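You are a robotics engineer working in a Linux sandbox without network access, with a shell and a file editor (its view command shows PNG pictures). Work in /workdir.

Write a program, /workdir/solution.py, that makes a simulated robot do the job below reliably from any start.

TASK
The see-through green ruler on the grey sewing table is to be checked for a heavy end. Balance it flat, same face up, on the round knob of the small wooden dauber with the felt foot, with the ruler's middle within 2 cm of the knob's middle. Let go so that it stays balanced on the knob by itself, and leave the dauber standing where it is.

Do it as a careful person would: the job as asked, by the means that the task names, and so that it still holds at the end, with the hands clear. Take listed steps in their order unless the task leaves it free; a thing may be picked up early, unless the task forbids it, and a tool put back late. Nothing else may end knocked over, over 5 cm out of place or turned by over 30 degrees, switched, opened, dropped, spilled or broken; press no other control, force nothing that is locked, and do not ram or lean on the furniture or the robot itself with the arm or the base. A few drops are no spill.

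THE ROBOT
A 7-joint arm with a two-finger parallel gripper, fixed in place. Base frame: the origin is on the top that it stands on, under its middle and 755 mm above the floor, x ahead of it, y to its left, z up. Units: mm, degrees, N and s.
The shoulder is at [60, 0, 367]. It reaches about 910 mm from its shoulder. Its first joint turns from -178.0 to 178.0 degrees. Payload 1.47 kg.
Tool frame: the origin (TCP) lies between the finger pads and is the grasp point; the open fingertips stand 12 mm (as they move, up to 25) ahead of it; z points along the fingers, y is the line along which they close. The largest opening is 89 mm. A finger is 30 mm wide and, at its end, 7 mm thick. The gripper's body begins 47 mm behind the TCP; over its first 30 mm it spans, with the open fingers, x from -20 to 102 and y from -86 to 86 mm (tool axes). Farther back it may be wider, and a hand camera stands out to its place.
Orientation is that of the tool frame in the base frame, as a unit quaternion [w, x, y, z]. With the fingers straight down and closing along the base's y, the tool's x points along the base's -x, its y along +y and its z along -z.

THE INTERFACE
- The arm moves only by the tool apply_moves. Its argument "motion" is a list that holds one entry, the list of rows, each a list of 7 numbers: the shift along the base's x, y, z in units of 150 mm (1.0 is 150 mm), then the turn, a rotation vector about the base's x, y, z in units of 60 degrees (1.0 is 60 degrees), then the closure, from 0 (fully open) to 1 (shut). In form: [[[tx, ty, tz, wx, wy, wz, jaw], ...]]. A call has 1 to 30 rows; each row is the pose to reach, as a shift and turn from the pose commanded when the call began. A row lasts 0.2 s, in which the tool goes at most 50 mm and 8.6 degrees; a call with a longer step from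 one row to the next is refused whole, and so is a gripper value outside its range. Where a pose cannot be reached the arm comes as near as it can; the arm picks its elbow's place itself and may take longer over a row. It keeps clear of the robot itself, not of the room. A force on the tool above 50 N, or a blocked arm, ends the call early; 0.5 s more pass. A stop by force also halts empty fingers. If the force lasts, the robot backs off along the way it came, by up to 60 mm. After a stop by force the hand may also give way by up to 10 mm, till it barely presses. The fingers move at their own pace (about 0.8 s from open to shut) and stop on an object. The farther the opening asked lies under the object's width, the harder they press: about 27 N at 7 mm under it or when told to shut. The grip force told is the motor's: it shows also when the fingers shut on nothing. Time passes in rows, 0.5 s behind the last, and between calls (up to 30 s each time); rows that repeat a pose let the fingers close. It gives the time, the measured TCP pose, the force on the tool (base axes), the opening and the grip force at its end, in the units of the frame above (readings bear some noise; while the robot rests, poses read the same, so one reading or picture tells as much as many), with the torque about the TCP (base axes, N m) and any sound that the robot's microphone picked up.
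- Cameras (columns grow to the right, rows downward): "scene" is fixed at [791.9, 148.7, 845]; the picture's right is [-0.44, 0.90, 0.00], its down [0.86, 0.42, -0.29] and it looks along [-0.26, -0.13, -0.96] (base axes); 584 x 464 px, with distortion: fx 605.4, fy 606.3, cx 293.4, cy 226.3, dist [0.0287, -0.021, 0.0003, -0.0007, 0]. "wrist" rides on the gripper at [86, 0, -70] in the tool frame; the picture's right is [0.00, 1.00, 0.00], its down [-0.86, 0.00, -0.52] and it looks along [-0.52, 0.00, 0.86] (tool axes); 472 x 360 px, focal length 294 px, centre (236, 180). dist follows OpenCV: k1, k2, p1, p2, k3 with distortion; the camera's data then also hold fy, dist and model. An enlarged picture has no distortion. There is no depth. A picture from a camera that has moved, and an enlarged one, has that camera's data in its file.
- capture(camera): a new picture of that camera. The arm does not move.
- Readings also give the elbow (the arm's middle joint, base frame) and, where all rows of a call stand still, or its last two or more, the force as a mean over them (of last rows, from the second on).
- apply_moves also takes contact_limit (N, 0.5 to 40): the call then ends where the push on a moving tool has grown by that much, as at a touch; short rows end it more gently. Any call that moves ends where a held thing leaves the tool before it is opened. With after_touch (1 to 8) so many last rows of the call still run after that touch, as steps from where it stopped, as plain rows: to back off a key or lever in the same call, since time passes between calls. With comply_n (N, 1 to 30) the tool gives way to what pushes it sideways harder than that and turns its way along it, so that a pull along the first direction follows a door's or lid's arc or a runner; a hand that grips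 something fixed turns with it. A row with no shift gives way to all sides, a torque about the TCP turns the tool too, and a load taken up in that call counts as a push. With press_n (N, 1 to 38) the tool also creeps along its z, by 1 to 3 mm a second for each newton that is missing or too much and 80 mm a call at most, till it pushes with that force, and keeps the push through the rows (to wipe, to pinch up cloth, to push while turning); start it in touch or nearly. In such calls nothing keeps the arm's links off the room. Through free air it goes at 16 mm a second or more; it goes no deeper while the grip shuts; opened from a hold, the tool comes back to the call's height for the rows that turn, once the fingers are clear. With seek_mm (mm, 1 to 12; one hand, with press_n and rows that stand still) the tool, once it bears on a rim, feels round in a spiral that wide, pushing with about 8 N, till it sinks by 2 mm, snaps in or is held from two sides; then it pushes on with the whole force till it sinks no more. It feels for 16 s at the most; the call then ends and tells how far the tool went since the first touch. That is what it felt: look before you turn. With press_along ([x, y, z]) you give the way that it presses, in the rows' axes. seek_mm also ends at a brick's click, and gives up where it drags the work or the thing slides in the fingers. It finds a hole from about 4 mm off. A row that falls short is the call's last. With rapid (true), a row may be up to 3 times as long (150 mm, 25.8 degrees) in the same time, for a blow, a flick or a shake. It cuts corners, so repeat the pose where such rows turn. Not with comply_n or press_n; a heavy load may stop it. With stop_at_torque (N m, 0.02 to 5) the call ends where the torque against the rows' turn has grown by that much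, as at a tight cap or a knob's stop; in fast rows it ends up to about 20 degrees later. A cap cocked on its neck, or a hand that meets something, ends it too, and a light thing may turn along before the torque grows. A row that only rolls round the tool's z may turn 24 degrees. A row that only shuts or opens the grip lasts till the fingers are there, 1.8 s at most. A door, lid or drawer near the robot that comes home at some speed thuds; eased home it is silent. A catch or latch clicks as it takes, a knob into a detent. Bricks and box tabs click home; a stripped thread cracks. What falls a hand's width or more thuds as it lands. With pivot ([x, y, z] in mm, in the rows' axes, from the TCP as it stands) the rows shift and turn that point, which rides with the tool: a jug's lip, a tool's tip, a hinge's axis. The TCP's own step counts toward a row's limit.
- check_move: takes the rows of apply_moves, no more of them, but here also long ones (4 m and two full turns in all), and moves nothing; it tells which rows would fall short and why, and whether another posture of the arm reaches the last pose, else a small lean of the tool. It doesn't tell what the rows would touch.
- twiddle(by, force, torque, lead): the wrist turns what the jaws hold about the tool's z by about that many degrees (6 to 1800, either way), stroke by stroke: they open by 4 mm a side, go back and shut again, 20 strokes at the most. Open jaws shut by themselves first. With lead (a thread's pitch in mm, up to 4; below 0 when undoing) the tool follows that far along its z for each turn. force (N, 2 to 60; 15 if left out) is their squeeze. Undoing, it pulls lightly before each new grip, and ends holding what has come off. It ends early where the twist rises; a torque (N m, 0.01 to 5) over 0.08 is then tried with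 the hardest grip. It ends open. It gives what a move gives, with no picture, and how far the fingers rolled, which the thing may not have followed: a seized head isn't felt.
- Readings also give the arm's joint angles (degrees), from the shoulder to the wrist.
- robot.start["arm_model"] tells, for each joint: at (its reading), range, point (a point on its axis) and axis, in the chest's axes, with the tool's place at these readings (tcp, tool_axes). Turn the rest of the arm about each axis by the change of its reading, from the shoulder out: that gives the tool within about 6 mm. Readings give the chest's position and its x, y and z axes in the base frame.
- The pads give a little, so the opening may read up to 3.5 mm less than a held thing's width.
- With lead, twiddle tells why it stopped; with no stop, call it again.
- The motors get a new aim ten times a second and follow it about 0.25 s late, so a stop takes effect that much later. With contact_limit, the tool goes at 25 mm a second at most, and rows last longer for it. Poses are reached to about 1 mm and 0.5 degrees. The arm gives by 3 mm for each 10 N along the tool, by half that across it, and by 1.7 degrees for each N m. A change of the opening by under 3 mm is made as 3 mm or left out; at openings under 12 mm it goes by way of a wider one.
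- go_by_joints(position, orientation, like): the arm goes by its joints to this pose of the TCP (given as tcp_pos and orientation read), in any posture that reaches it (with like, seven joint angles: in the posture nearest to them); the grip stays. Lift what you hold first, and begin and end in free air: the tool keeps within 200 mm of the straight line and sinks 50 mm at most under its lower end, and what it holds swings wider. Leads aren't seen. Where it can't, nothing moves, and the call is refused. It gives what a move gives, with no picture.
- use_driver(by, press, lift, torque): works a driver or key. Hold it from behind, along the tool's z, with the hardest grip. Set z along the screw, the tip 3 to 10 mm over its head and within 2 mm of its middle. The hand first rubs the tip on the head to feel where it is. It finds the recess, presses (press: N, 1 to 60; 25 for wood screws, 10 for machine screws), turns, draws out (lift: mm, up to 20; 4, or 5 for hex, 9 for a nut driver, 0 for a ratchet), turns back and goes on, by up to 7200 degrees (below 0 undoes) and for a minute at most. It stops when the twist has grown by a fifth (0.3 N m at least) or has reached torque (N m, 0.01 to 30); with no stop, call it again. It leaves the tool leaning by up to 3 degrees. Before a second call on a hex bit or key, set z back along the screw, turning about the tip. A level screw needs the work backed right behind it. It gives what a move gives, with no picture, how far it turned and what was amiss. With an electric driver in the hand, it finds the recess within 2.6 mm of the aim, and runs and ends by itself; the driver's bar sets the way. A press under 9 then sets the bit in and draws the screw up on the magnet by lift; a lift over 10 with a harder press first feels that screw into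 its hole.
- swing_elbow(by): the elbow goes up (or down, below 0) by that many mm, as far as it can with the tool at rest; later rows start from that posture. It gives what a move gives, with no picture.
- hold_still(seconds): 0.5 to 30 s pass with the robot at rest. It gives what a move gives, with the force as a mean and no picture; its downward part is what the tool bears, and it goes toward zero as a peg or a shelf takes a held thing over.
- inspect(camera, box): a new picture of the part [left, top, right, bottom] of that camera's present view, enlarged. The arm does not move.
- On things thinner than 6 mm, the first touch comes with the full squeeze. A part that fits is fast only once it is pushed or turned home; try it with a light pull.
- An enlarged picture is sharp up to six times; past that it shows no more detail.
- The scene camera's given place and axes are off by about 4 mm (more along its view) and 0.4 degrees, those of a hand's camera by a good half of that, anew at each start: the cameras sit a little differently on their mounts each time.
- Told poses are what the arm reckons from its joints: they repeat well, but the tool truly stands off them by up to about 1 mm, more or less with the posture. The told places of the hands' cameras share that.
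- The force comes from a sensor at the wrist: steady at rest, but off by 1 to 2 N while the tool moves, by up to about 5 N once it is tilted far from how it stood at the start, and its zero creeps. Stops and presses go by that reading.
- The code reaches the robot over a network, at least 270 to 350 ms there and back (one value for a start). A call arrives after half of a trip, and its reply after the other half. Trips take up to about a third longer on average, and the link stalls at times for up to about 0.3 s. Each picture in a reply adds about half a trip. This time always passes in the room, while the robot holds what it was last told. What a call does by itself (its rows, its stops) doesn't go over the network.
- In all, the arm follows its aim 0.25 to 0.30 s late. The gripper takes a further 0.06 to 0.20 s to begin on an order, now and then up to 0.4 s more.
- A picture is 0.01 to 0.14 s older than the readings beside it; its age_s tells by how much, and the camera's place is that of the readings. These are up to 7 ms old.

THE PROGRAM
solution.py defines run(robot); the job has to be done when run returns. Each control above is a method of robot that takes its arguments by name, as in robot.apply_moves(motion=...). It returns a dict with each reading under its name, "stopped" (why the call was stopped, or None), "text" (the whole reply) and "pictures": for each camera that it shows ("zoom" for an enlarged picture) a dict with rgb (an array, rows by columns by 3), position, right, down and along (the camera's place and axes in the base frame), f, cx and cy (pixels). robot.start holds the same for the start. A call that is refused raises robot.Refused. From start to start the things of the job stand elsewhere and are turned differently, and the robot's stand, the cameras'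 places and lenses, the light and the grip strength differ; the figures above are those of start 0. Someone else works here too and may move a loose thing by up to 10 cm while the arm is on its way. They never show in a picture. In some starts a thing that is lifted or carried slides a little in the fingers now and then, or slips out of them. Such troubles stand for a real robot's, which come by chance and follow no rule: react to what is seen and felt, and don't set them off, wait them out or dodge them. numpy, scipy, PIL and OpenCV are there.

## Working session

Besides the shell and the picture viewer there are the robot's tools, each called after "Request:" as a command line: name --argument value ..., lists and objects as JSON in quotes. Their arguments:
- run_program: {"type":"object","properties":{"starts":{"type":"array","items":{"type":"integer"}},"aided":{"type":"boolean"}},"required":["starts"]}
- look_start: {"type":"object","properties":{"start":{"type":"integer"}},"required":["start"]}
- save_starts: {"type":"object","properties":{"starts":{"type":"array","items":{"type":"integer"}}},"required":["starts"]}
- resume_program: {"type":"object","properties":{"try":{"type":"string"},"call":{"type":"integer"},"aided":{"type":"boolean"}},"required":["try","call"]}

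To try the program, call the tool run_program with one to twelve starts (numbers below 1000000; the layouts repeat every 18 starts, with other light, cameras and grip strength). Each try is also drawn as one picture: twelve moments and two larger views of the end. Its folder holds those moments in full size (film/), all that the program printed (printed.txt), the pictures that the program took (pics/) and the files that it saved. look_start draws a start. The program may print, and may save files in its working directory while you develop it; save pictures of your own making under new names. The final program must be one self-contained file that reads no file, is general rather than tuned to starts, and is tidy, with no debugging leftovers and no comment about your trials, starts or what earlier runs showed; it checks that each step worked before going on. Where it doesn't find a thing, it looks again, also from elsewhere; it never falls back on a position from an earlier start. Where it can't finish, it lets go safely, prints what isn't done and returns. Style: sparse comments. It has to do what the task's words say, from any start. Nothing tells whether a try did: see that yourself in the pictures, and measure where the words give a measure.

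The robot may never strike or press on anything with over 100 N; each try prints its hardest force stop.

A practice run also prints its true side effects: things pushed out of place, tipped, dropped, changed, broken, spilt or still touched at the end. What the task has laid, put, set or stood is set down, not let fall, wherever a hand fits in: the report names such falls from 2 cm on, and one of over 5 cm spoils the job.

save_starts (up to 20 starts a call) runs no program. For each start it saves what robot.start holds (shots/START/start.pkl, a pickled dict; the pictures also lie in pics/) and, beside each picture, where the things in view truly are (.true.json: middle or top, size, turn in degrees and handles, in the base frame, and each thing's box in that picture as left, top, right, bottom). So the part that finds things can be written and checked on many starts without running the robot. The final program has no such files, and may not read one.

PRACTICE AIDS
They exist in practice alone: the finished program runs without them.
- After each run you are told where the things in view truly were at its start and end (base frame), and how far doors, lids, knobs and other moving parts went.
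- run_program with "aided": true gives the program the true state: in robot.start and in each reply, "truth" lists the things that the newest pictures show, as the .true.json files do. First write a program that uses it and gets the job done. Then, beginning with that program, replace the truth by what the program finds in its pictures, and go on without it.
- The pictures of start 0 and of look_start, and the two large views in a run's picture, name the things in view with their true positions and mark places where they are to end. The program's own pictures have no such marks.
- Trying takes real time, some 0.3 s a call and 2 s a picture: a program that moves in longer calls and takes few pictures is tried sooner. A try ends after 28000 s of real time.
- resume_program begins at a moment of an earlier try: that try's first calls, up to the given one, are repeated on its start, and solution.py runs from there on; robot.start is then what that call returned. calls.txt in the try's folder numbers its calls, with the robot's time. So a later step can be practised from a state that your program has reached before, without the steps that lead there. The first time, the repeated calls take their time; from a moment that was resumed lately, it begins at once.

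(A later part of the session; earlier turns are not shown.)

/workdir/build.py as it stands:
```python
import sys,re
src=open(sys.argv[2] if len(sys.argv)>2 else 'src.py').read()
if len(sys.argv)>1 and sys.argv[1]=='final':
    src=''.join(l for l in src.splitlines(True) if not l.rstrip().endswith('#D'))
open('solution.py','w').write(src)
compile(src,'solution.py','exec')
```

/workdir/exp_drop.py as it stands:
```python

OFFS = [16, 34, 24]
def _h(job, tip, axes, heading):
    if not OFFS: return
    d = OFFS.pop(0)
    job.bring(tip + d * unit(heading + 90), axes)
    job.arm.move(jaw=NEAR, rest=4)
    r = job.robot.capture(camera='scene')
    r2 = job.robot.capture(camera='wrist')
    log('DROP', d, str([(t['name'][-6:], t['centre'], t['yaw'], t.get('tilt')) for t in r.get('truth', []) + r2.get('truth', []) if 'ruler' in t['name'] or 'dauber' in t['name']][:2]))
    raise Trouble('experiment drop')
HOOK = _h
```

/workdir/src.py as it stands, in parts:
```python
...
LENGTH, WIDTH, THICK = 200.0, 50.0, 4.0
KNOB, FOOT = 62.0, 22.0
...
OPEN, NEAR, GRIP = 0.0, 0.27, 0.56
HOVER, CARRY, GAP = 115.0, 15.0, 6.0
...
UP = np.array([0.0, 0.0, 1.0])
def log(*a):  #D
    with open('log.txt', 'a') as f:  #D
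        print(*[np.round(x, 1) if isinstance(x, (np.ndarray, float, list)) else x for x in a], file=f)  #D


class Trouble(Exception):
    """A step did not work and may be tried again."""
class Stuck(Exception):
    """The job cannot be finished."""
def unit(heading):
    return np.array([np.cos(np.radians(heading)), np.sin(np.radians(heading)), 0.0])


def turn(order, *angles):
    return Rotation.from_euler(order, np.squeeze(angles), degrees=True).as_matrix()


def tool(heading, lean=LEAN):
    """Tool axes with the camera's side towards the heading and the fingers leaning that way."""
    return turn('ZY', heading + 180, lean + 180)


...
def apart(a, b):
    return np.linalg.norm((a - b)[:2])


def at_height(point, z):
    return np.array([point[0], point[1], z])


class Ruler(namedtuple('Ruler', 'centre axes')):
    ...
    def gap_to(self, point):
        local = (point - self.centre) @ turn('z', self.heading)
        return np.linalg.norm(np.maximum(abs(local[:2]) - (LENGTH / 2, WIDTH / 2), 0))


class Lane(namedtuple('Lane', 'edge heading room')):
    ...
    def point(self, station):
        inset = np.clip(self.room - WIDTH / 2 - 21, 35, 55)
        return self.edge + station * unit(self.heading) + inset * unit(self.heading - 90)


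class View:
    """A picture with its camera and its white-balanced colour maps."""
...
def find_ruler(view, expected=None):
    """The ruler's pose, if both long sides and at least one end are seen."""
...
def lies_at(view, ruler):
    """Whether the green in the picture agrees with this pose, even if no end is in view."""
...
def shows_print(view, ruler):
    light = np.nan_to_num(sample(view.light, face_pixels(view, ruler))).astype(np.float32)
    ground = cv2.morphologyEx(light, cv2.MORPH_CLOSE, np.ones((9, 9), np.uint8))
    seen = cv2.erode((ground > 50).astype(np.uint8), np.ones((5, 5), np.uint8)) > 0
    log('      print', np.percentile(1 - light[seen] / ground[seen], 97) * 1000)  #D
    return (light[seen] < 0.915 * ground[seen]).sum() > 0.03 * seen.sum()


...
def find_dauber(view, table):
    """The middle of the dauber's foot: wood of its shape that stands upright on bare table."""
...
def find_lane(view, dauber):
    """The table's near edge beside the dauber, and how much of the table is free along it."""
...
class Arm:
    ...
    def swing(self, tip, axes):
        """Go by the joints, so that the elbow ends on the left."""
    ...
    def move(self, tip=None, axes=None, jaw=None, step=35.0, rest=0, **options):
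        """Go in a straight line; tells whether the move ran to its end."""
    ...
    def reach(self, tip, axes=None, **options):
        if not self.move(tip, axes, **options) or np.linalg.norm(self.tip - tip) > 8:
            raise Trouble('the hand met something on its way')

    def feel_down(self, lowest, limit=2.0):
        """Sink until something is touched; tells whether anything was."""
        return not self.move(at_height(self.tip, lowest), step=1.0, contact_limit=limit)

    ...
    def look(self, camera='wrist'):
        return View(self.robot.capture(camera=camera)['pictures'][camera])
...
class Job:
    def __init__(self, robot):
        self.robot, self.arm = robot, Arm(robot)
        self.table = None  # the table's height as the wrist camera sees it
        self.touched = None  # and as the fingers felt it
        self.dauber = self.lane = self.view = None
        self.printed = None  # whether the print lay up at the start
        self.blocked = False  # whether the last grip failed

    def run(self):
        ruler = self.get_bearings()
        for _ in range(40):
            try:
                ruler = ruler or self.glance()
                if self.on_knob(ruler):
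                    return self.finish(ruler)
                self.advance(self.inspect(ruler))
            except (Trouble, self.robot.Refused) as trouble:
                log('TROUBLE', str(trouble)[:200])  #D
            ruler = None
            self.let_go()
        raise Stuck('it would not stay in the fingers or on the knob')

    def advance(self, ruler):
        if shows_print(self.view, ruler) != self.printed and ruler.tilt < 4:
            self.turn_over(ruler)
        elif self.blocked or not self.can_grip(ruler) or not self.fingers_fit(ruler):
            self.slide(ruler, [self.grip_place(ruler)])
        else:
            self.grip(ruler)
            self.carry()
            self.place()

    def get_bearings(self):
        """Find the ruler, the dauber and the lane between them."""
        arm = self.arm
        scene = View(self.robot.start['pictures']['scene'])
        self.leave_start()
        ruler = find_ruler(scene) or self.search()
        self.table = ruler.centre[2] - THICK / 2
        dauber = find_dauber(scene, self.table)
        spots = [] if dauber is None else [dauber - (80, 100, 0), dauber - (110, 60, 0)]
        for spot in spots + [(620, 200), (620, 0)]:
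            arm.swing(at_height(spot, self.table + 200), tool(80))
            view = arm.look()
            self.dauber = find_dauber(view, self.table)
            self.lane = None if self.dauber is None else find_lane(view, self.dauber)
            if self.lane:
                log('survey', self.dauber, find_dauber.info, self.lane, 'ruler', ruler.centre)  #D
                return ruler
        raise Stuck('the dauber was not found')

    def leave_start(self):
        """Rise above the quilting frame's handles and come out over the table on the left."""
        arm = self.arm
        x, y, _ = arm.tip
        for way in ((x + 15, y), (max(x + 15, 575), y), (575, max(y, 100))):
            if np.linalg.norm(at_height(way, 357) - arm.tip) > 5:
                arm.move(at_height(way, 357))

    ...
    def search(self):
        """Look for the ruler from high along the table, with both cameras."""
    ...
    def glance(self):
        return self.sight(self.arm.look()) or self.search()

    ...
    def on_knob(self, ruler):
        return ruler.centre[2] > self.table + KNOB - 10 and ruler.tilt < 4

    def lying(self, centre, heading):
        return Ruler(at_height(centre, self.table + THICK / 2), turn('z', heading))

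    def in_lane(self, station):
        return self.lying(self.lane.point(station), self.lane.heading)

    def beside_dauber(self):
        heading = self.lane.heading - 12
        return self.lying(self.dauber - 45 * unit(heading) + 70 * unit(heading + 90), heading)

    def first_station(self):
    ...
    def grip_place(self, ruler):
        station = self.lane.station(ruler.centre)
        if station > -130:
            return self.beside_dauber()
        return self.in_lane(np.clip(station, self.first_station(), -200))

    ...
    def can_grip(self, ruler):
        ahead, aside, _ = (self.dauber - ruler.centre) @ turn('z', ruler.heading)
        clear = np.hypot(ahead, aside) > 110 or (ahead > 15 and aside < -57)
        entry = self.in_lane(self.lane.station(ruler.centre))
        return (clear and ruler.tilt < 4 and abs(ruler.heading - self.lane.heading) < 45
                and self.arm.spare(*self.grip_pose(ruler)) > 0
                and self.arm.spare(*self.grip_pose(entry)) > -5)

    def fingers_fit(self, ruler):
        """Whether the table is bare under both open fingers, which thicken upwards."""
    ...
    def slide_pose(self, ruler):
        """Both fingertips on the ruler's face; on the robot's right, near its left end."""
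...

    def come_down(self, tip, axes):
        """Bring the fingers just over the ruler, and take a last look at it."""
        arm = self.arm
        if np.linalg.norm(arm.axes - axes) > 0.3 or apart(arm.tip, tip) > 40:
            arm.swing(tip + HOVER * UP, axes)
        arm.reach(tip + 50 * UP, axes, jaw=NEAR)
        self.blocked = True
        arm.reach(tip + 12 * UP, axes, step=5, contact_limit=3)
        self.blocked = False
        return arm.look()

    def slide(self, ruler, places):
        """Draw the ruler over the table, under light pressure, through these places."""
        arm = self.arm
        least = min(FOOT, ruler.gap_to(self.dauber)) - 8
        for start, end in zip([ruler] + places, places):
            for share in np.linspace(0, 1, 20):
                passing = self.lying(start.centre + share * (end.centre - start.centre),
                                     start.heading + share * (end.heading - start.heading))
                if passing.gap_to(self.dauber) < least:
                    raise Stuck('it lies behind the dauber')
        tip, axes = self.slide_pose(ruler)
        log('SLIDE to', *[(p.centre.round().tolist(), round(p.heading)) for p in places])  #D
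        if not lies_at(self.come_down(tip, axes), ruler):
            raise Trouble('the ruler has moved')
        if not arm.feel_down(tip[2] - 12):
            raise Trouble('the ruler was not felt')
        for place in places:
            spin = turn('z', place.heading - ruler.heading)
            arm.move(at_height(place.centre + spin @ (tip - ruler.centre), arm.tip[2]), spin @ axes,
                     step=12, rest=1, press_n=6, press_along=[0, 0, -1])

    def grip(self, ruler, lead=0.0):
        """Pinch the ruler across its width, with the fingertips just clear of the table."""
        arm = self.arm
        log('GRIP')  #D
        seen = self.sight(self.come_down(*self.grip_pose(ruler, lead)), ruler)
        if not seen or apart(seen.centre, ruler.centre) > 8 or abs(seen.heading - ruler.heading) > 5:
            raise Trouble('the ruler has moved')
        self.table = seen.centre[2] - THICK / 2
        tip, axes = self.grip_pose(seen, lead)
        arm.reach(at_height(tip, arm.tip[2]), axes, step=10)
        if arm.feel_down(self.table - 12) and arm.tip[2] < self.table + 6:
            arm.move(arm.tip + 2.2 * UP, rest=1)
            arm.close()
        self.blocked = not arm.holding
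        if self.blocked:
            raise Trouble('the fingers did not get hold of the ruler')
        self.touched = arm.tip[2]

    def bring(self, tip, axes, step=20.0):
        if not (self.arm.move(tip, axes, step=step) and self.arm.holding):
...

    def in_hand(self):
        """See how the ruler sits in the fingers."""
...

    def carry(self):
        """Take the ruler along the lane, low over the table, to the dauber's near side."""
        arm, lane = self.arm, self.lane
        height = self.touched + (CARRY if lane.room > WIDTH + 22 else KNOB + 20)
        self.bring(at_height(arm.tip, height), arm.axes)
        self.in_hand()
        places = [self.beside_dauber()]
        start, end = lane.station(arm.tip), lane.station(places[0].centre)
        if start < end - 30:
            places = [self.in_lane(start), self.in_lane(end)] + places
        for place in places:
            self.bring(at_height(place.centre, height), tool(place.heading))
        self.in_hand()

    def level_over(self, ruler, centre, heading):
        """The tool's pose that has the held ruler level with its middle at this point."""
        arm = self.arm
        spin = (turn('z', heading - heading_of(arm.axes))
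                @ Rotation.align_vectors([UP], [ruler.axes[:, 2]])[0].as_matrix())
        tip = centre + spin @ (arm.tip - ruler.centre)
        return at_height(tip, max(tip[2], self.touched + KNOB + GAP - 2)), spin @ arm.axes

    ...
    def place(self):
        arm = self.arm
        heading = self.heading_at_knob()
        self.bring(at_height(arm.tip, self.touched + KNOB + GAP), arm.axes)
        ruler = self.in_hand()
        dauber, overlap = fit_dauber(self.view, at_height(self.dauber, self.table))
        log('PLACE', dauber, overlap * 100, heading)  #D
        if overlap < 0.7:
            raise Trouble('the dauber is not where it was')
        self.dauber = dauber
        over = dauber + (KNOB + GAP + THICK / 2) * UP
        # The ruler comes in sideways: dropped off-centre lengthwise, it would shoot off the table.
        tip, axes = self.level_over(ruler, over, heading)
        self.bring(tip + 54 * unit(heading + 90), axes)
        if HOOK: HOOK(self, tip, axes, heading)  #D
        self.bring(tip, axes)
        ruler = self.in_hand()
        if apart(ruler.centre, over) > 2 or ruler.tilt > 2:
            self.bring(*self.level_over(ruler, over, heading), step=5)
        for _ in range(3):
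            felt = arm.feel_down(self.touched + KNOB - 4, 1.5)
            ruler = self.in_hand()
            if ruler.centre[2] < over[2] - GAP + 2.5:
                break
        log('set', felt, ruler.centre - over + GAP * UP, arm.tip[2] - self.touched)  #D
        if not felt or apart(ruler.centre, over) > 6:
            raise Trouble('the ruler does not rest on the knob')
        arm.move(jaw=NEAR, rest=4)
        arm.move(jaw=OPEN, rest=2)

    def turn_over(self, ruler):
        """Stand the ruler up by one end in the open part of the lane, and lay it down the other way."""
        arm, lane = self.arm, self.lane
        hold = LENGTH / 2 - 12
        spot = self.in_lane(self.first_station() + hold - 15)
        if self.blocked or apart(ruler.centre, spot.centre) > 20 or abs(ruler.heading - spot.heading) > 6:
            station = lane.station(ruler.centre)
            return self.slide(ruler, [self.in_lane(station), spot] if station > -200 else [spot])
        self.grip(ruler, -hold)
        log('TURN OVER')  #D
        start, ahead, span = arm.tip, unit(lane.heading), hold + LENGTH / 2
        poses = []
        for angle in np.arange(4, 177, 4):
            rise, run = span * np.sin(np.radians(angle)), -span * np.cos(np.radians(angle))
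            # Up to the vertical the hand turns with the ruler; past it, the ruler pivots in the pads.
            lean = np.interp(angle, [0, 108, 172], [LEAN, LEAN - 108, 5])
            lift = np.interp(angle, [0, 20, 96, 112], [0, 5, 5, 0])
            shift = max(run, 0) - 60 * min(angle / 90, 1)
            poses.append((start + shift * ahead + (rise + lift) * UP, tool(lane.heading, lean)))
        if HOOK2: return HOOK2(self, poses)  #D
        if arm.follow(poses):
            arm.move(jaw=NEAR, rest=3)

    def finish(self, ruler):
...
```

```bash
cd /workdir && cp src.py src_v2.py && python3 - <<'E'
s=open('src.py').read()
def rep(a,b):
    global s
    assert s.count(a)==1,(s.count(a),a)
    s=s.replace(a,b)
rep('''        self.blocked = False  # whether the last grip failed
''','''        self.blocked = False  # whether the last grip failed
        self.surveyed = False  # whether the dauber's place is known
''')
rep('''            try:
                ruler = ruler or self.glance()
                if self.on_knob(ruler):
                    return self.finish(ruler)
                self.advance''','''            try:
                ruler = ruler or self.glance()
                if self.on_knob(ruler) and self.surveyed:
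                    return self.finish(ruler)
                if not self.surveyed:
                    self.survey()
                self.advance''')
rep('''        if shows_print(self.view, ruler) != self.printed and ruler.tilt < 4:
            self.turn_over(ruler)
        elif self.blocked or not self.can_grip(ruler) or not self.fingers_fit(ruler):
            self.slide(ruler, [self.grip_place(ruler)])
        else:
            self.grip(ruler)
            self.carry()
            self.place()

    def get_bearings(self):
        """Find the ruler, the dauber and the lane between them."""
        arm = self.arm
        scene = View(self.robot.start['pictures']['scene'])
        self.leave_start()
        ruler = find_ruler(scene) or self.search()
        self.table = ruler.centre[2] - THICK / 2
        dauber = find_dauber(scene, self.table)
        spots = [] if dauber is None else [dauber - (80, 100, 0), dauber - (110, 60, 0)]
        for spot in spots + [(620, 200), (620, 0)]:
            arm.swing(at_height(spot, self.table + 200), tool(80))
            view = arm.look()
            self.dauber = find_dauber(view, self.table)
            self.lane = None if self.dauber is None else find_lane(view, self.dauber)
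            if self.lane:
                log('survey', self.dauber, find_dauber.info, self.lane, 'ruler', ruler.centre)  #D
                return ruler
        raise Stuck('the dauber was not found')
''','''        if self.blocked or not self.can_grip(ruler) or not self.fingers_fit(ruler):
            self.slide(ruler, self.grip_place(ruler))
        elif shows_print(self.view, ruler) != self.printed:
            self.turn_over(ruler)
        else:
            self.grip(ruler)
            self.carry(self.beside_dauber())
            self.place()

    def get_bearings(self):
        """Place the ruler, the table and the dauber roughly, from the scene camera."""
        scene = View(self.robot.start['pictures']['scene'])
        self.leave_start()
        ruler = find_ruler(scene) or self.search()
        self.table = ruler.centre[2] - THICK / 2
        self.dauber = find_dauber(scene, self.table)
        return ruler

    def survey(self):
        """Find the dauber and the lane that leads to it."""
        offsets = [] if self.dauber is None else [(80, 100, 0), (110, 60, 0)]
        for spot in [self.dauber - offset for offset in offsets] + [(620, 200), (620, 0)]:
            self.arm.swing(at_height(spot, self.table + 200), tool(80))
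            view = self.arm.look()
            dauber = find_dauber(view, self.table)
            lane = None if dauber is None else find_lane(view, dauber)
            if lane:
                self.dauber, self.lane, self.surveyed = dauber, lane, True
                log('survey', self.dauber, find_dauber.info, self.lane)  #D
                return
        raise Stuck('the dauber was not found')
''')
rep('''        heading = self.lane.heading - 12
        return self.lying(self.dauber - 45 * unit(heading) + 70 * unit(heading + 90), heading)
''','''        return self.lying(self.lane.point(-30), self.lane.heading - 12)
''')
rep('''    def come_down(self, tip, axes):''','''    def come_down(self, tip, axes, jaw=NEAR):''')
rep('''arm.reach(tip + 50 * UP, axes, jaw=NEAR)''','''arm.reach(tip + 50 * UP, axes, jaw=jaw)''')
a=s.index('    def slide(self, ruler, places):'); b=s.index('    def grip(self, ruler, lead')
s=s[:a]+'''    def slide(self, ruler, place):
        """Draw the ruler over the table to this place, under light pressure."""
        arm = self.arm
        shift, spin = place.centre - ruler.centre, place.heading - ruler.heading
        gaps = [self.lying(ruler.centre + s * shift, ruler.heading + s * spin).gap_to(self.dauber)
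                for s in np.linspace(0, 1, 20)]
        if min(gaps) < min(FOOT, gaps[0]) - 8:
            raise Stuck('it lies behind the dauber')
        tip, axes = self.slide_pose(ruler)
        log('SLIDE to', place.centre, place.heading)  #D
        jaw = OPEN if apart(tip, ruler.centre) < 20 else NEAR  # wide apart, the fingers steer better
        if not lies_at(self.come_down(tip, axes, jaw), ruler):
            raise Trouble('the ruler has moved')
        if not arm.feel_down(tip[2] - 12):
            raise Trouble('the ruler was not felt')
        end = place.centre + turn('z', spin) @ (tip - ruler.centre)
        arm.move(at_height(end, arm.tip[2]), turn('z', spin) @ axes,
                 step=12, rest=1, press_n=8, press_along=[0, 0, -1])

'''+s[b:]
a=s.index('    def carry(self):'); b=s.index('    def level_over')
s=s[:a]+'''    def carry(self, goal):
        """Take the ruler to the goal by way of the lane, low over the table."""
        arm, lane = self.arm, self.lane
        height = self.touched + (CARRY if lane.room > WIDTH + 22 else KNOB + 20)
        self.bring(at_height(arm.tip, height), arm.axes)
        self.in_hand()
        start, end = lane.station(arm.tip), lane.station(goal.centre)
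        by_way_of = [self.in_lane(start), self.in_lane(end)] if abs(end - start) > 30 else []
        for place in by_way_of + [goal]:
            self.bring(at_height(place.centre, height), tool(place.heading))
        self.in_hand()

'''+s[b:]
rep('''        if overlap < 0.7:
            raise''','''        if overlap < 0.7:
            self.surveyed = False
            raise''')
rep('''        if self.blocked or apart(ruler.centre, spot.centre) > 20 or abs(ruler.heading - spot.heading) > 6:
            station = lane.station(ruler.centre)
            return self.slide(ruler, [self.in_lane(station), spot] if station > -200 else [spot])
''','''        if apart(ruler.centre, spot.centre) > 20 or abs(ruler.heading - spot.heading) > 5:
            self.grip(ruler)
            return self.carry(spot)
''')
open('src.py','w').write(s)
E
sed -i 's/OFFS = .*/OFFS = [20, 28]/' exp_drop.py; python3 build.py dev && cat exp_drop.py >> solution.py
```

```text
(no output)
```

Request:
run_program --starts '[0,7,15]' --aided true

```text
start 0: the program ran to its end; ended at 245 s after 135 calls; force stops 0; side effects: none; picture: runs/020_start0/film.png
truly, at the start (base frame, mm): quilting ruler middle [680.0, -95.0, -33.0], turned -98.0 degrees; felt dauber middle [730.0, 250.0, -4.0], turned -90.0 degrees; power adapter middle [820.0, -90.0, -20.0], turned -80.0 degrees
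truly, at the end (base frame, mm): quilting ruler middle [745.0, 246.0, 29.0], turned 78.0 degrees; magnetic pin dish middle [750.0, 160.0, -22.0], turned -90.0 degrees; thread spool middle [920.0, 200.0, 58.0], turned 25.0 degrees; clip tin middle [910.0, 250.0, 0.0], turned -78.0 degrees; rolled floral fabric middle [900.0, -50.0, -10.0], turned -42.0 degrees; power adapter middle [820.0, -90.0, -20.0], turned -80.0 degrees; pattern booklet middle [900.0, -80.0, -33.0], turned -82.0 degrees
Done: the ruler balances on the knob, 1 mm off its middle.

start 7: the program ran to its end; ended at 350 s after 183 calls; force stops 0; side effects: none; picture: runs/020_start7/film.png
truly, at the start (base frame, mm): quilting ruler middle [763.0, -178.0, -33.0], turned -98.0 degrees; felt dauber middle [780.0, 250.0, -4.0], turned -90.0 degrees; magnetic pin dish middle [800.0, 160.0, -22.0], turned -90.0 degrees; quilting frame back left clamp tab middle [293.0, -241.0, 175.0], turned to -0.0 degrees (shut 0.0, open 70.0); quilting frame back left machine clamp middle [293.0, -250.0, 154.0], slid to 0.0 (shut 0.0, open 50.0); power adapter middle [870.0, -90.0, -20.0], turned -80.0 degrees
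truly, at the end (base frame, mm): quilting ruler middle [779.0, 250.0, 29.0], turned -120.0 degrees; felt dauber middle [781.0, 250.0, -4.0], turned -90.0 degrees; magnetic pin dish middle [800.0, 160.0, -22.0], turned -90.0 degrees; thread spool middle [970.0, 200.0, 58.0], turned 25.0 degrees; clip tin middle [960.0, 250.0, 0.0], turned -78.0 degrees; open tin of leather balm middle [900.0, 500.0, -26.0], turned -90.0 degrees; quilt clip middle [1085.0, 225.0, -25.0], turned -104.0 degrees; rolled floral fabric middle [950.0, -50.0, -10.0], turned -42.0 degrees; clip box middle [1130.0, 200.0, -5.0], turned -85.0 degrees; power adapter middle [870.0, -90.0, -20.0], turned -80.0 degrees; pattern booklet middle [950.0, -80.0, -33.0], turned -82.0 degrees
truly, parts that move: quilting frame back left clamp tab turns from 0 (shut) to 70 (open) degrees: -0 at the start, -0 to -0 on the way, -0 at the end; quilting frame back left machine clamp slides from 0 (shut) to 50 (open) mm: 0 at the start, 0 to 0 on the way, 0 at the end
Done: the ruler balances on the knob, 1 mm off its middle.

start 15: the program ran to its end; ended at 619 s after 361 calls; force stops 0; side effects: none; picture: runs/020_start15/film.png
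truly, at the start (base frame, mm): quilting ruler middle [711.0, -95.0, -33.0], turned -98.0 degrees; felt dauber middle [730.0, 200.0, -4.0], turned -90.0 degrees; power adapter middle [820.0, -140.0, -20.0], turned -80.0 degrees
truly, at the end (base frame, mm): quilting ruler middle [743.0, 196.0, 29.0], turned 77.0 degrees; magnetic pin dish middle [750.0, 110.0, -22.0], turned -90.0 degrees; thread spool middle [920.0, 150.0, 58.0], turned 25.0 degrees; clip tin middle [910.0, 200.0, 0.0], turned -78.0 degrees; rolled floral fabric middle [900.0, -100.0, -10.0], turned -42.0 degrees; power adapter middle [820.0, -140.0, -20.0], turned -80.0 degrees; thread spool middle [1060.0, -5.0, 2.0], turned 175.0 degrees; pattern booklet middle [900.0, -130.0, -33.0], turned -82.0 degrees; thread stand middle [1075.0, 20.0, 120.0], turned -90.0 degrees
Done: the ruler balances on the knob, 1 mm off its middle.
```

```bash
cd /workdir && cat > b2.sh <<'E'
#!/bin/bash
for d in $(ls -d runs/$1*/); do echo "== $d"; grep -v -E '^   (move|swing)|^      print|^      lies|^      fingers 0|^in hand \[ ?-?[0-3]\.[0-9]? +-?[0-1]\.[0-9]? +-?[0-1]\.[0-9]? ?\] [0-9.]+ [01]\.' $d/log.txt | sed -E 's/Lane\(edge=array\(\[([0-9]+)[^)]*\), heading=np.float64\(([0-9.]{4})[0-9]*\), /edge \1 \2 /; s/ +/ /g' | awk '/^sight none/{print; next} /^sight/{s=$0; sub(/ \[[0-9 ]+\] \[.*/,"",s); next} /^GRIP/{printf "%s GRIP ", substr(s,7); s=""; g=1; next} {if (s!="" && !g) printf "%s | ", substr(s,7); s=""; g=0; print}' | cut -c1-${2:-140}; done
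E
chmod +x b2.sh; ./b2.sh 020
```

```text
== runs/020_start0/
survey [728.4 248.9 -41.9] 0.9 edge 614 90.0 room=84)
[679.2 -96.3 -34.3] 82.0 0.6 GRIP PLACE [727.9 249.4 -36.3] 89.9 78.0
DROP 20 [(' ruler', [671.0, 258.0, -33.0], -107.0, 180), ('dauber', [730.0, 250.0, -4.0], -90.0, 0)]
TROUBLE experiment drop
[668.7 259.6 -34.3] 72.8 0.2 | SLIDE to [652.4 218.9 -34.3] 78.0
[653.6 218.5 -34.3] 77.0 0.7 GRIP [650.9 -15. -34.3] 90.6 0.5 GRIP TURN OVER
[651.9 -71. -34.3] 90.2 0.5 GRIP PLACE [727.9 249.4 -36.2] 89.5 78.0
DROP 28 [(' ruler', [684.0, 256.0, -33.0], 69.0, 0), ('dauber', [746.0, 247.0, -4.0], -86.0, 0)]
TROUBLE experiment drop
[682.5 258. -34.1] 69.1 0.3 | SLIDE to [652.4 218.9 -34.2] 78.0
[653.8 217.1 -34.3] 76.1 0.7 GRIP PLACE [744.4 245.9 -36.4] 90.1 78.0
set True [ 0.1 -0.1 -0.4] 62.3
== runs/020_start15/
survey [732. 197. -41.4] 0.9 edge 618 90.0 room=82)
[707.8 -95.4 -35.9] 82.3 1.2 | SLIDE to [654. -93. -35.9] 90.0
TROUBLE the ruler has moved
[ 711.5 -149. -35.5] 81.9 1.0 | SLIDE to [654. -93. -35.9] 90.0
[660.6 -96. -35.3] 90.2 0.6 GRIP TROUBLE the ruler left the fingers
[662.7 -5.4 -35.4] 90.9 0.7 GRIP TROUBLE the ruler left the fingers
[655.9 79.4 -35.3] 90.4 0.7 |  fingers 13
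SLIDE to [654. 167. -35.3] 78.0
[653.6 164.2 -35.6] 78.7 0.9 GRIP PLACE [731. 196.5 -37.3] 89.4 78.0
DROP 20 [(' ruler', [671.0, 209.0, -33.0], -108.0, 180), ('dauber', [730.0, 200.0, -4.0], -90.0, 0)]
TROUBLE experiment drop
[667.7 207.8 -35.4] 72.4 0.1 | SLIDE to [654. 167. -35.3] 78.0
[660.1 166. -35.4] 77.5 0.6 |  fingers 1
 GRIP TROUBLE the ruler left the fingers
[650.4 110.6 -35.4] 89.8 0.6 |  fingers 9
SLIDE to [654. 167. -35.4] 78.0
[654.3 164.6 -35.5] 79.1 0.9 GRIP [656. -20.1 -35.4] 89.9 0.7 GRIP TURN OVER
[657.1 -70.8 -35.6] 90.1 0.7 GRIP in hand [ 3.6 -0.3 -14.6] 90.3 0.3 [13 11] [10 0] 1.0
TROUBLE the ruler sits badly in the fingers
[659.2 -71.3 -35.5] 90.2 0.6 GRIP [655.9 -18.7 -35.5] 89.7 0.6 GRIP TURN OVER
[657.7 -79. -35.6] 90.6 0.7 GRIP TROUBLE the ruler left the fingers
[654.5 -55.6 -35.6] 91.0 0.6 GRIP TROUBLE the ruler left the fingers
[656. -31.4 -35.4] 91.2 0.6 GRIP TROUBLE the ruler left the fingers
[657.1 30.8 -35.5] 90.4 0.6 GRIP in hand [ 1.5 0. -15.2] 90.1 0.7 [11 14] [10 0] 1.0
TROUBLE the ruler sits badly in the fingers
[659. 30.9 -35.6] 90.0 0.6 GRIP PLACE [731. 196.5 -37.2] 89.8 78.0
DROP 28 [(' ruler', [698.0, 206.0, -33.0], 72.0, 0), ('dauber', [744.0, 195.0, -4.0], -80.0, 0)]
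TROUBLE experiment drop
[694.3 205. -35.6] 72.5 0.2 | SLIDE to [654. 167. -35.2] 78.0
[658.8 166.1 -35.4] 78.0 0.9 |  fingers 1
 GRIP PLACE [745. 191.5 -37.3] 90.9 78.0
TROUBLE the ruler left the fingers
[682.7 202.9 -35.4] 80.3 0.1 | SLIDE to [654. 167. -35.3] 78.0
[659.2 166.3 -35.3] 78.5 0.7 |  fingers 1
 GRIP PLACE [744.5 192. -37.4] 90.5 78.0
set True [-0.2 0.9 -0.1] 62.2
== runs/020_start7/
survey [776.2 249.3 -29.7] 0.8 edge 666 90.0 room=80)
[ 763.5 -176.7 -33.1] 82.4 1.3 | SLIDE to [701.2 -25.7 -33.1] 90.0
[700.2 -26.4 -33.2] 90.1 0.7 GRIP PLACE [777.2 251.3 -34.5] 89.0 66.0
DROP 20 [(' ruler', [728.0, 273.0, -33.0], -110.0, 180), ('dauber', [781.0, 250.0, -4.0], -90.0, 0)]
TROUBLE experiment drop
[728.6 274.2 -32.5] 70.7 0.3 | SLIDE to [701.2 219.3 -32.5] 78.0
[700.6 219.5 -33. ] 76.6 1.3 GRIP in hand [0.1 1.5 2.3] 76.7 0.9 [15 14] [10 0] 1.0
[700.3 47.8 -32.9] 90.0 0.8 GRIP TURN OVER
[699.6 -6.8 -32.9] 91.2 0.7 GRIP PLACE [778.2 250.8 -34.5] 89.3 60.0
DROP 28 [(' ruler', [730.0, 280.0, -33.0], 59.0, 180), ('dauber', [781.0, 250.0, -4.0], -90.0, 0)]
TROUBLE experiment drop
[730.6 281. -32.5] 59.1 0.3 | SLIDE to [701.2 219.3 -32.5] 78.0
[701. 220.9 -32.9] 76.9 1.1 GRIP [700.6 47.9 -32.9] 90.3 0.7 GRIP TURN OVER
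[698.6 -7.2 -32.9] 90.4 0.7 GRIP PLACE [778.7 250.8 -34.8] 89.6 60.0
set True [-0. 1. -0.3] 61.9
```

```bash
cd /workdir && sed -i 's/for _ in range(40):/for _ in range(60):/' src.py && python3 build.py dev
```

```text
(no output)
```

Request:
run_program --starts '[108,111,116,118,119,120,122,124]'

```text
start 108: the program ran to its end; ended at 52 s after 32 calls; force stops 0; side effects: none; picture: runs/021_start108/film.png
truly, at the start (base frame, mm): quilting ruler middle [680.0, -95.0, -33.0], turned -98.0 degrees; felt dauber middle [730.0, 250.0, -4.0], turned -90.0 degrees; magnetic pin dish middle [750.0, 160.0, -22.0], turned -90.0 degrees; thread spool middle [920.0, 200.0, 58.0], turned 25.0 degrees; clip tin middle [910.0, 250.0, 0.0], turned -78.0 degrees; open tin of leather balm middle [850.0, 500.0, -26.0], turned -90.0 degrees
truly, at the end (base frame, mm): quilting ruler middle [729.0, 250.0, 29.0], turned -102.0 degrees; felt dauber middle [730.0, 250.0, -4.0], turned -90.0 degrees; magnetic pin dish middle [750.0, 160.0, -22.0], turned -90.0 degrees; thread spool middle [920.0, 200.0, 58.0], turned 25.0 degrees; clip tin middle [910.0, 250.0, 0.0], turned -78.0 degrees; rolled floral fabric middle [900.0, -50.0, -10.0], turned -42.0 degrees; power adapter middle [820.0, -90.0, -20.0], turned -80.0 degrees; pattern booklet middle [900.0, -80.0, -33.0], turned -82.0 degrees
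Done: the ruler balances on the knob, 1 mm off its middle.

start 111: the program ran to its end; ended at 56 s after 32 calls; force stops 0; side effects: none; picture: runs/021_start111/film.png
truly, at the start (base frame, mm): quilting ruler middle [643.0, -22.0, -33.0], turned -98.0 degrees; felt dauber middle [730.0, 250.0, -4.0], turned -90.0 degrees; magnetic pin dish middle [750.0, 160.0, -22.0], turned -90.0 degrees
truly, at the end (base frame, mm): quilting ruler middle [728.0, 249.0, 29.0], turned -102.0 degrees; felt dauber middle [730.0, 250.0, -4.0], turned -90.0 degrees; magnetic pin dish middle [750.0, 160.0, -22.0], turned -90.0 degrees; thread spool middle [920.0, 200.0, 58.0], turned 25.0 degrees; clip tin middle [910.0, 250.0, 0.0], turned -78.0 degrees; rolled floral fabric middle [900.0, -50.0, -10.0], turned -42.0 degrees; pattern booklet middle [900.0, -80.0, -33.0], turned -82.0 degrees
Done: the ruler balances on the knob, 1 mm off its middle.

start 116: the program ran to its end; ended at 81 s after 43 calls; force stops 0; side effects: none; picture: runs/021_start116/film.png
truly, at the start (base frame, mm): quilting ruler middle [680.0, -183.0, -33.0], turned -98.0 degrees; felt dauber middle [730.0, 250.0, -4.0], turned -90.0 degrees; quilting frame back left clamp tab middle [242.0, -241.0, 175.0], turned to -0.0 degrees (shut 0.0, open 70.0); quilting frame back left machine clamp middle [243.0, -250.0, 154.0], slid to 0.0 (shut 0.0, open 50.0); magnetic pin dish middle [750.0, 160.0, -22.0], turned -90.0 degrees
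truly, at the end (base frame, mm): quilting ruler middle [729.0, 249.0, 29.0], turned -102.0 degrees; felt dauber middle [730.0, 250.0, -4.0], turned -90.0 degrees; magnetic pin dish middle [750.0, 160.0, -22.0], turned -90.0 degrees; thread spool middle [920.0, 200.0, 58.0], turned 25.0 degrees; clip tin middle [910.0, 250.0, 0.0], turned -78.0 degrees; rolled floral fabric middle [900.0, -50.0, -10.0], turned -42.0 degrees; power adapter middle [820.0, -90.0, -20.0], turned -80.0 degrees; pattern booklet middle [900.0, -80.0, -33.0], turned -82.0 degrees
truly, parts that move: quilting frame back left clamp tab turns from 0 (shut) to 70 (open) degrees: -0 at the start, -0 to -0 on the way, -0 at the end; quilting frame back left machine clamp slides from 0 (shut) to 50 (open) mm: 0 at the start, 0 to 0 on the way, 0 at the end
Done: the ruler balances on the knob, 1 mm off its middle.

start 118: the program ran to its end; ended at 106 s after 65 calls; force stops 0; side effects: none; picture: runs/021_start118/film.png
truly, at the start (base frame, mm): quilting ruler middle [666.0, -76.0, -33.0], turned -98.0 degrees; felt dauber middle [730.0, 250.0, -4.0], turned -90.0 degrees; magnetic pin dish middle [750.0, 160.0, -22.0], turned -90.0 degrees
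truly, at the end (base frame, mm): quilting ruler middle [728.0, 250.0, 29.0], turned -102.0 degrees; felt dauber middle [730.0, 250.0, -4.0], turned -90.0 degrees; magnetic pin dish middle [750.0, 160.0, -22.0], turned -90.0 degrees; thread spool middle [920.0, 200.0, 58.0], turned 25.0 degrees; clip tin middle [910.0, 250.0, 0.0], turned -78.0 degrees; open tin of leather balm middle [850.0, 500.0, -26.0], turned -90.0 degrees; quilt clip middle [1035.0, 225.0, -25.0], turned -104.0 degrees; quilt clip middle [1035.0, 180.0, -25.0], turned -77.0 degrees; rolled floral fabric middle [900.0, -50.0, -10.0], turned -42.0 degrees; quilt clip middle [1063.0, 180.0, -25.0], turned -89.0 degrees; clip box middle [1080.0, 200.0, -5.0], turned -85.0 degrees; power adapter middle [820.0, -90.0, -20.0], turned -80.0 degrees; pattern booklet middle [900.0, -80.0, -33.0], turned -82.0 degrees; thread spool middle [1060.0, 45.0, 2.0], turned 175.0 degrees; thread stand middle [1075.0, 70.0, 120.0], turned -90.0 degrees
Done: the ruler balances on the knob, 1 mm off its middle.

start 119: the program ran to its end; ended at 57 s after 32 calls; force stops 0; side effects: none; picture: runs/021_start119/film.png
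truly, at the start (base frame, mm): quilting ruler middle [690.0, -50.0, -33.0], turned -98.0 degrees; felt dauber middle [730.0, 250.0, -4.0], turned -90.0 degrees
truly, at the end (base frame, mm): quilting ruler middle [729.0, 251.0, 29.0], turned -102.0 degrees; magnetic pin dish middle [750.0, 160.0, -22.0], turned -90.0 degrees; thread spool middle [920.0, 200.0, 58.0], turned 25.0 degrees; clip tin middle [910.0, 250.0, 0.0], turned -78.0 degrees; open tin of leather balm middle [850.0, 500.0, -26.0], turned -90.0 degrees; quilt clip middle [1035.0, 225.0, -25.0], turned -104.0 degrees; quilt clip middle [1035.0, 180.0, -25.0], turned -77.0 degrees; quilt clip middle [1063.0, 225.0, -25.0], turned -88.0 degrees; quilt clip middle [1063.0, 180.0, -25.0], turned -89.0 degrees; rolled floral fabric middle [900.0, -50.0, -10.0], turned -42.0 degrees; clip box middle [1080.0, 200.0, -5.0], turned -85.0 degrees; power adapter middle [820.0, -90.0, -20.0], turned -80.0 degrees; quilt clip middle [1091.0, 225.0, -25.0], turned -103.0 degrees; quilt clip middle [1091.0, 180.0, -25.0], turned -102.0 degrees; thread spool middle [1060.0, 45.0, 2.0], turned 175.0 degrees; pattern booklet middle [900.0, -80.0, -33.0], turned -82.0 degrees
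Done: the ruler balances on the knob, 1 mm off its middle.

start 120: the program ran to its end; ended at 89 s after 50 calls; force stops 0; side effects: none; picture: runs/021_start120/film.png
truly, at the start (base frame, mm): quilting ruler middle [654.0, -68.0, -33.0], turned -98.0 degrees; felt dauber middle [730.0, 250.0, -4.0], turned -90.0 degrees
truly, at the end (base frame, mm): quilting ruler middle [729.0, 251.0, 29.0], turned -102.0 degrees; magnetic pin dish middle [750.0, 160.0, -22.0], turned -90.0 degrees; thread spool middle [920.0, 200.0, 58.0], turned 25.0 degrees; clip tin middle [910.0, 250.0, 0.0], turned -78.0 degrees; open tin of leather balm middle [850.0, 500.0, -26.0], turned -90.0 degrees; rolled floral fabric middle [900.0, -50.0, -10.0], turned -42.0 degrees; clip box middle [1080.0, 200.0, -5.0], turned -85.0 degrees; power adapter middle [820.0, -90.0, -20.0], turned -80.0 degrees; thread spool middle [1060.0, 45.0, 2.0], turned 175.0 degrees; pattern booklet middle [900.0, -80.0, -33.0], turned -82.0 degrees; thread stand middle [1075.0, 70.0, 120.0], turned -90.0 degrees
Done: the ruler balances on the knob, 2 mm off its middle.

start 122: the program ran to its end; ended at 54 s after 33 calls; force stops 0; side effects: none; picture: runs/021_start122/film.png
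truly, at the start (base frame, mm): quilting ruler middle [661.0, -107.0, -33.0], turned -98.0 degrees; felt dauber middle [730.0, 250.0, -4.0], turned -90.0 degrees; magnetic pin dish middle [750.0, 160.0, -22.0], turned -90.0 degrees; power adapter middle [820.0, -90.0, -20.0], turned -80.0 degrees; thread spool middle [920.0, 200.0, 58.0], turned 25.0 degrees
truly, at the end (base frame, mm): quilting ruler middle [729.0, 251.0, 29.0], turned -102.0 degrees; felt dauber middle [730.0, 250.0, -4.0], turned -90.0 degrees; magnetic pin dish middle [750.0, 160.0, -22.0], turned -90.0 degrees; thread spool middle [920.0, 200.0, 58.0], turned 25.0 degrees; clip tin middle [910.0, 250.0, 0.0], turned -78.0 degrees; open tin of leather balm middle [850.0, 500.0, -26.0], turned -90.0 degrees; quilt clip middle [1035.0, 225.0, -25.0], turned -104.0 degrees; rolled floral fabric middle [900.0, -50.0, -10.0], turned -42.0 degrees; clip box middle [1080.0, 200.0, -5.0], turned -85.0 degrees; power adapter middle [820.0, -90.0, -20.0], turned -80.0 degrees; pattern booklet middle [900.0, -80.0, -33.0], turned -82.0 degrees
Done: the ruler balances on the knob, 2 mm off its middle.

start 124: the program ran to its end; ended at 166 s after 89 calls; force stops 0; side effects: none; picture: runs/021_start124/film.png
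truly, at the start (base frame, mm): quilting ruler middle [728.0, -43.0, -33.0], turned -98.0 degrees; felt dauber middle [780.0, 250.0, -4.0], turned -90.0 degrees; quilting frame back left clamp tab middle [292.0, -241.0, 175.0], turned to -0.0 degrees (shut 0.0, open 70.0); quilting frame back left machine clamp middle [293.0, -250.0, 154.0], slid to 0.0 (shut 0.0, open 50.0); quilting frame back right machine clamp middle [301.0, -472.0, 154.0], slid to 0.0 (shut 0.0, open 50.0); quilting frame top carriage middle [150.0, -354.0, 196.0], slid to 0.0 (shut 0.0, open 240.0); quilting frame carriage brake middle [79.0, -204.0, 118.0], turned to -0.0 degrees (shut 0.0, open 70.0)
truly, at the end (base frame, mm): quilting ruler middle [780.0, 251.0, 29.0], turned -121.0 degrees; magnetic pin dish middle [800.0, 160.0, -22.0], turned -90.0 degrees; thread spool middle [970.0, 200.0, 58.0], turned 25.0 degrees; clip tin middle [960.0, 250.0, 0.0], turned -78.0 degrees; quilt clip middle [1085.0, 225.0, -25.0], turned -104.0 degrees; quilt clip middle [1085.0, 180.0, -25.0], turned -77.0 degrees; quilt clip middle [1113.0, 225.0, -25.0], turned -88.0 degrees; rolled floral fabric middle [950.0, -50.0, -10.0], turned -42.0 degrees; quilt clip middle [1113.0, 180.0, -25.0], turned -89.0 degrees; clip box middle [1130.0, 200.0, -5.0], turned -85.0 degrees; power adapter middle [870.0, -90.0, -20.0], turned -80.0 degrees; quilt clip middle [1141.0, 225.0, -25.0], turned -103.0 degrees; quilt clip middle [1141.0, 180.0, -25.0], turned -102.0 degrees; thread spool middle [1110.0, 45.0, 2.0], turned 175.0 degrees; pattern booklet middle [950.0, -80.0, -33.0], turned -82.0 degrees; thread stand middle [1125.0, 70.0, 120.0], turned -90.0 degrees
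truly, parts that move: quilting frame back left clamp tab turns from 0 (shut) to 70 (open) degrees: -0 at the start, -0 to -0 on the way, -0 at the end; quilting frame back left machine clamp slides from 0 (shut) to 50 (open) mm: 0 at the start, 0 to 0 on the way, 0 at the end; quilting frame back right machine clamp slides from 0 (shut) to 50 (open) mm: 0 at the start, 0 to 0 on the way, 0 at the end; quilting frame top carriage slides from 0 (shut) to 240 (open) mm: 0 at the start, 0 to 0 on the way, 0 at the end; quilting frame carriage brake turns from 0 (shut) to 70 (open) degrees: -0 at the start, -0 to -0 on the way, -0 at the end; white sewing machine foot lifter turns from 0 (shut) to 50 (open) degrees: 0.3 at the start, 0.3 to 0.3 on the way, 0.3 at the end
Done: the ruler balances on the knob, 1 mm off its middle.
```

```bash
cd /workdir; ./b2.sh 021
```

```text
== runs/021_start108/
survey [728.7 249.8 -38.6] 0.9 edge 614 90.0 room=82)
[678.8 -94.7 -35. ] 81.8 0.1 GRIP PLACE [728.2 249.8 -37.2] 90.4 78.0
set True [-0.3 0.6 -0.5] 62.2
== runs/021_start111/
survey [727.7 246.7 -29.9] 0.8 edge 615 90.0 room=80)
[641.3 -23.1 -33.2] 81.8 0.7 GRIP PLACE [727.2 248.7 -34.4] 89.5 78.0
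set True [ 0.2 -0.6 -1.3] 62.0
== runs/021_start116/
survey [734.6 249.4 -44.2] 0.9 edge 618 90.0 room=84)
[ 678.1 -184.8 -35.8] 82.1 0.6 | SLIDE to [656.6 -85.6 -35.8] 90.0
[659.6 -85.3 -35.7] 89.4 0.6 GRIP PLACE [731.6 248.9 -37.4] 90.1 78.0
set True [ 0.1 -0.6 -0.6] 62.3
== runs/021_start118/
survey [724.9 249.7 -42.2] 0.9 edge 610 90.0 room=82)
[661.7 -76. -39. ] 82.1 0.5 GRIP sight none
TROUBLE the ruler has moved
[ 681.5 -156.3 -39.7] 82.5 1.1 | SLIDE to [ 646.9 -100.3 -39. ] 90.0
[ 644.8 -103.5 -39.1] 89.7 0.4 GRIP TROUBLE the ruler left the fingers
[638.6 220.1 -39.7] 89.1 0.8 GRIP PLACE [724.4 249.7 -41. ] 90.6 78.0
set True [-0.4 0.3 -0.8] 62.1
== runs/021_start119/
survey [733.4 254.8 -39.6] 0.9 edge 615 90.3 room=84)
[690.9 -47.7 -29. ] 82.2 0.1 GRIP PLACE [729.9 252.8 -30.7] 89.8 78.4
set True [ 0.1 0.7 -0.7] 62.4
== runs/021_start120/
survey [726.1 247.3 -26.7] 0.8 edge 618 90.0 room=80)
[655.3 -67.4 -36.6] 82.1 0.6 GRIP sight none
TROUBLE the ruler has moved
[ 703.8 -152.2 -37.5] 80.7 1.2 | SLIDE to [653.1 -87.7 -36.6] 90.0
[658.4 -87.8 -36.4] 89.8 0.4 GRIP PLACE [729.6 249.3 -37.9] 90.0 78.0
set True [ 0.3 1. -0.2] 62.0
== runs/021_start122/
survey [729.1 251. -41.3] 0.9 edge 615 90.0 room=82)
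[ 659.5 -106.9 -35.5] 81.9 0.1 GRIP PLACE [727.6 250. -37.8] 90.0 78.0
set True [-0.4 0.8 -0.2] 62.0
== runs/021_start124/
survey [782.8 248. -42.7] 0.9 edge 668 90.0 room=82)
[726.8 -45.9 -35.9] 82.0 0.4 GRIP PLACE [782.3 247.5 -37.3] 90.6 60.0
TROUBLE the ruler left the fingers
[733.6 272.1 -35.1] 70.0 0.1 | SLIDE to [704.8 218. -35.3] 78.0
[708.6 220. -35.1] 76.9 0.5 GRIP TROUBLE the ruler left the fingers
[714.9 215.9 -35.5] 77.5 0.4 |  fingers 4
SLIDE to [704.8 218. -35. ] 78.0
[708.7 219.3 -35.2] 77.5 0.3 GRIP PLACE [782.3 247.5 -37.1] 89.8 60.0
set True [ 0.4 1. -0.4] 62.3
```

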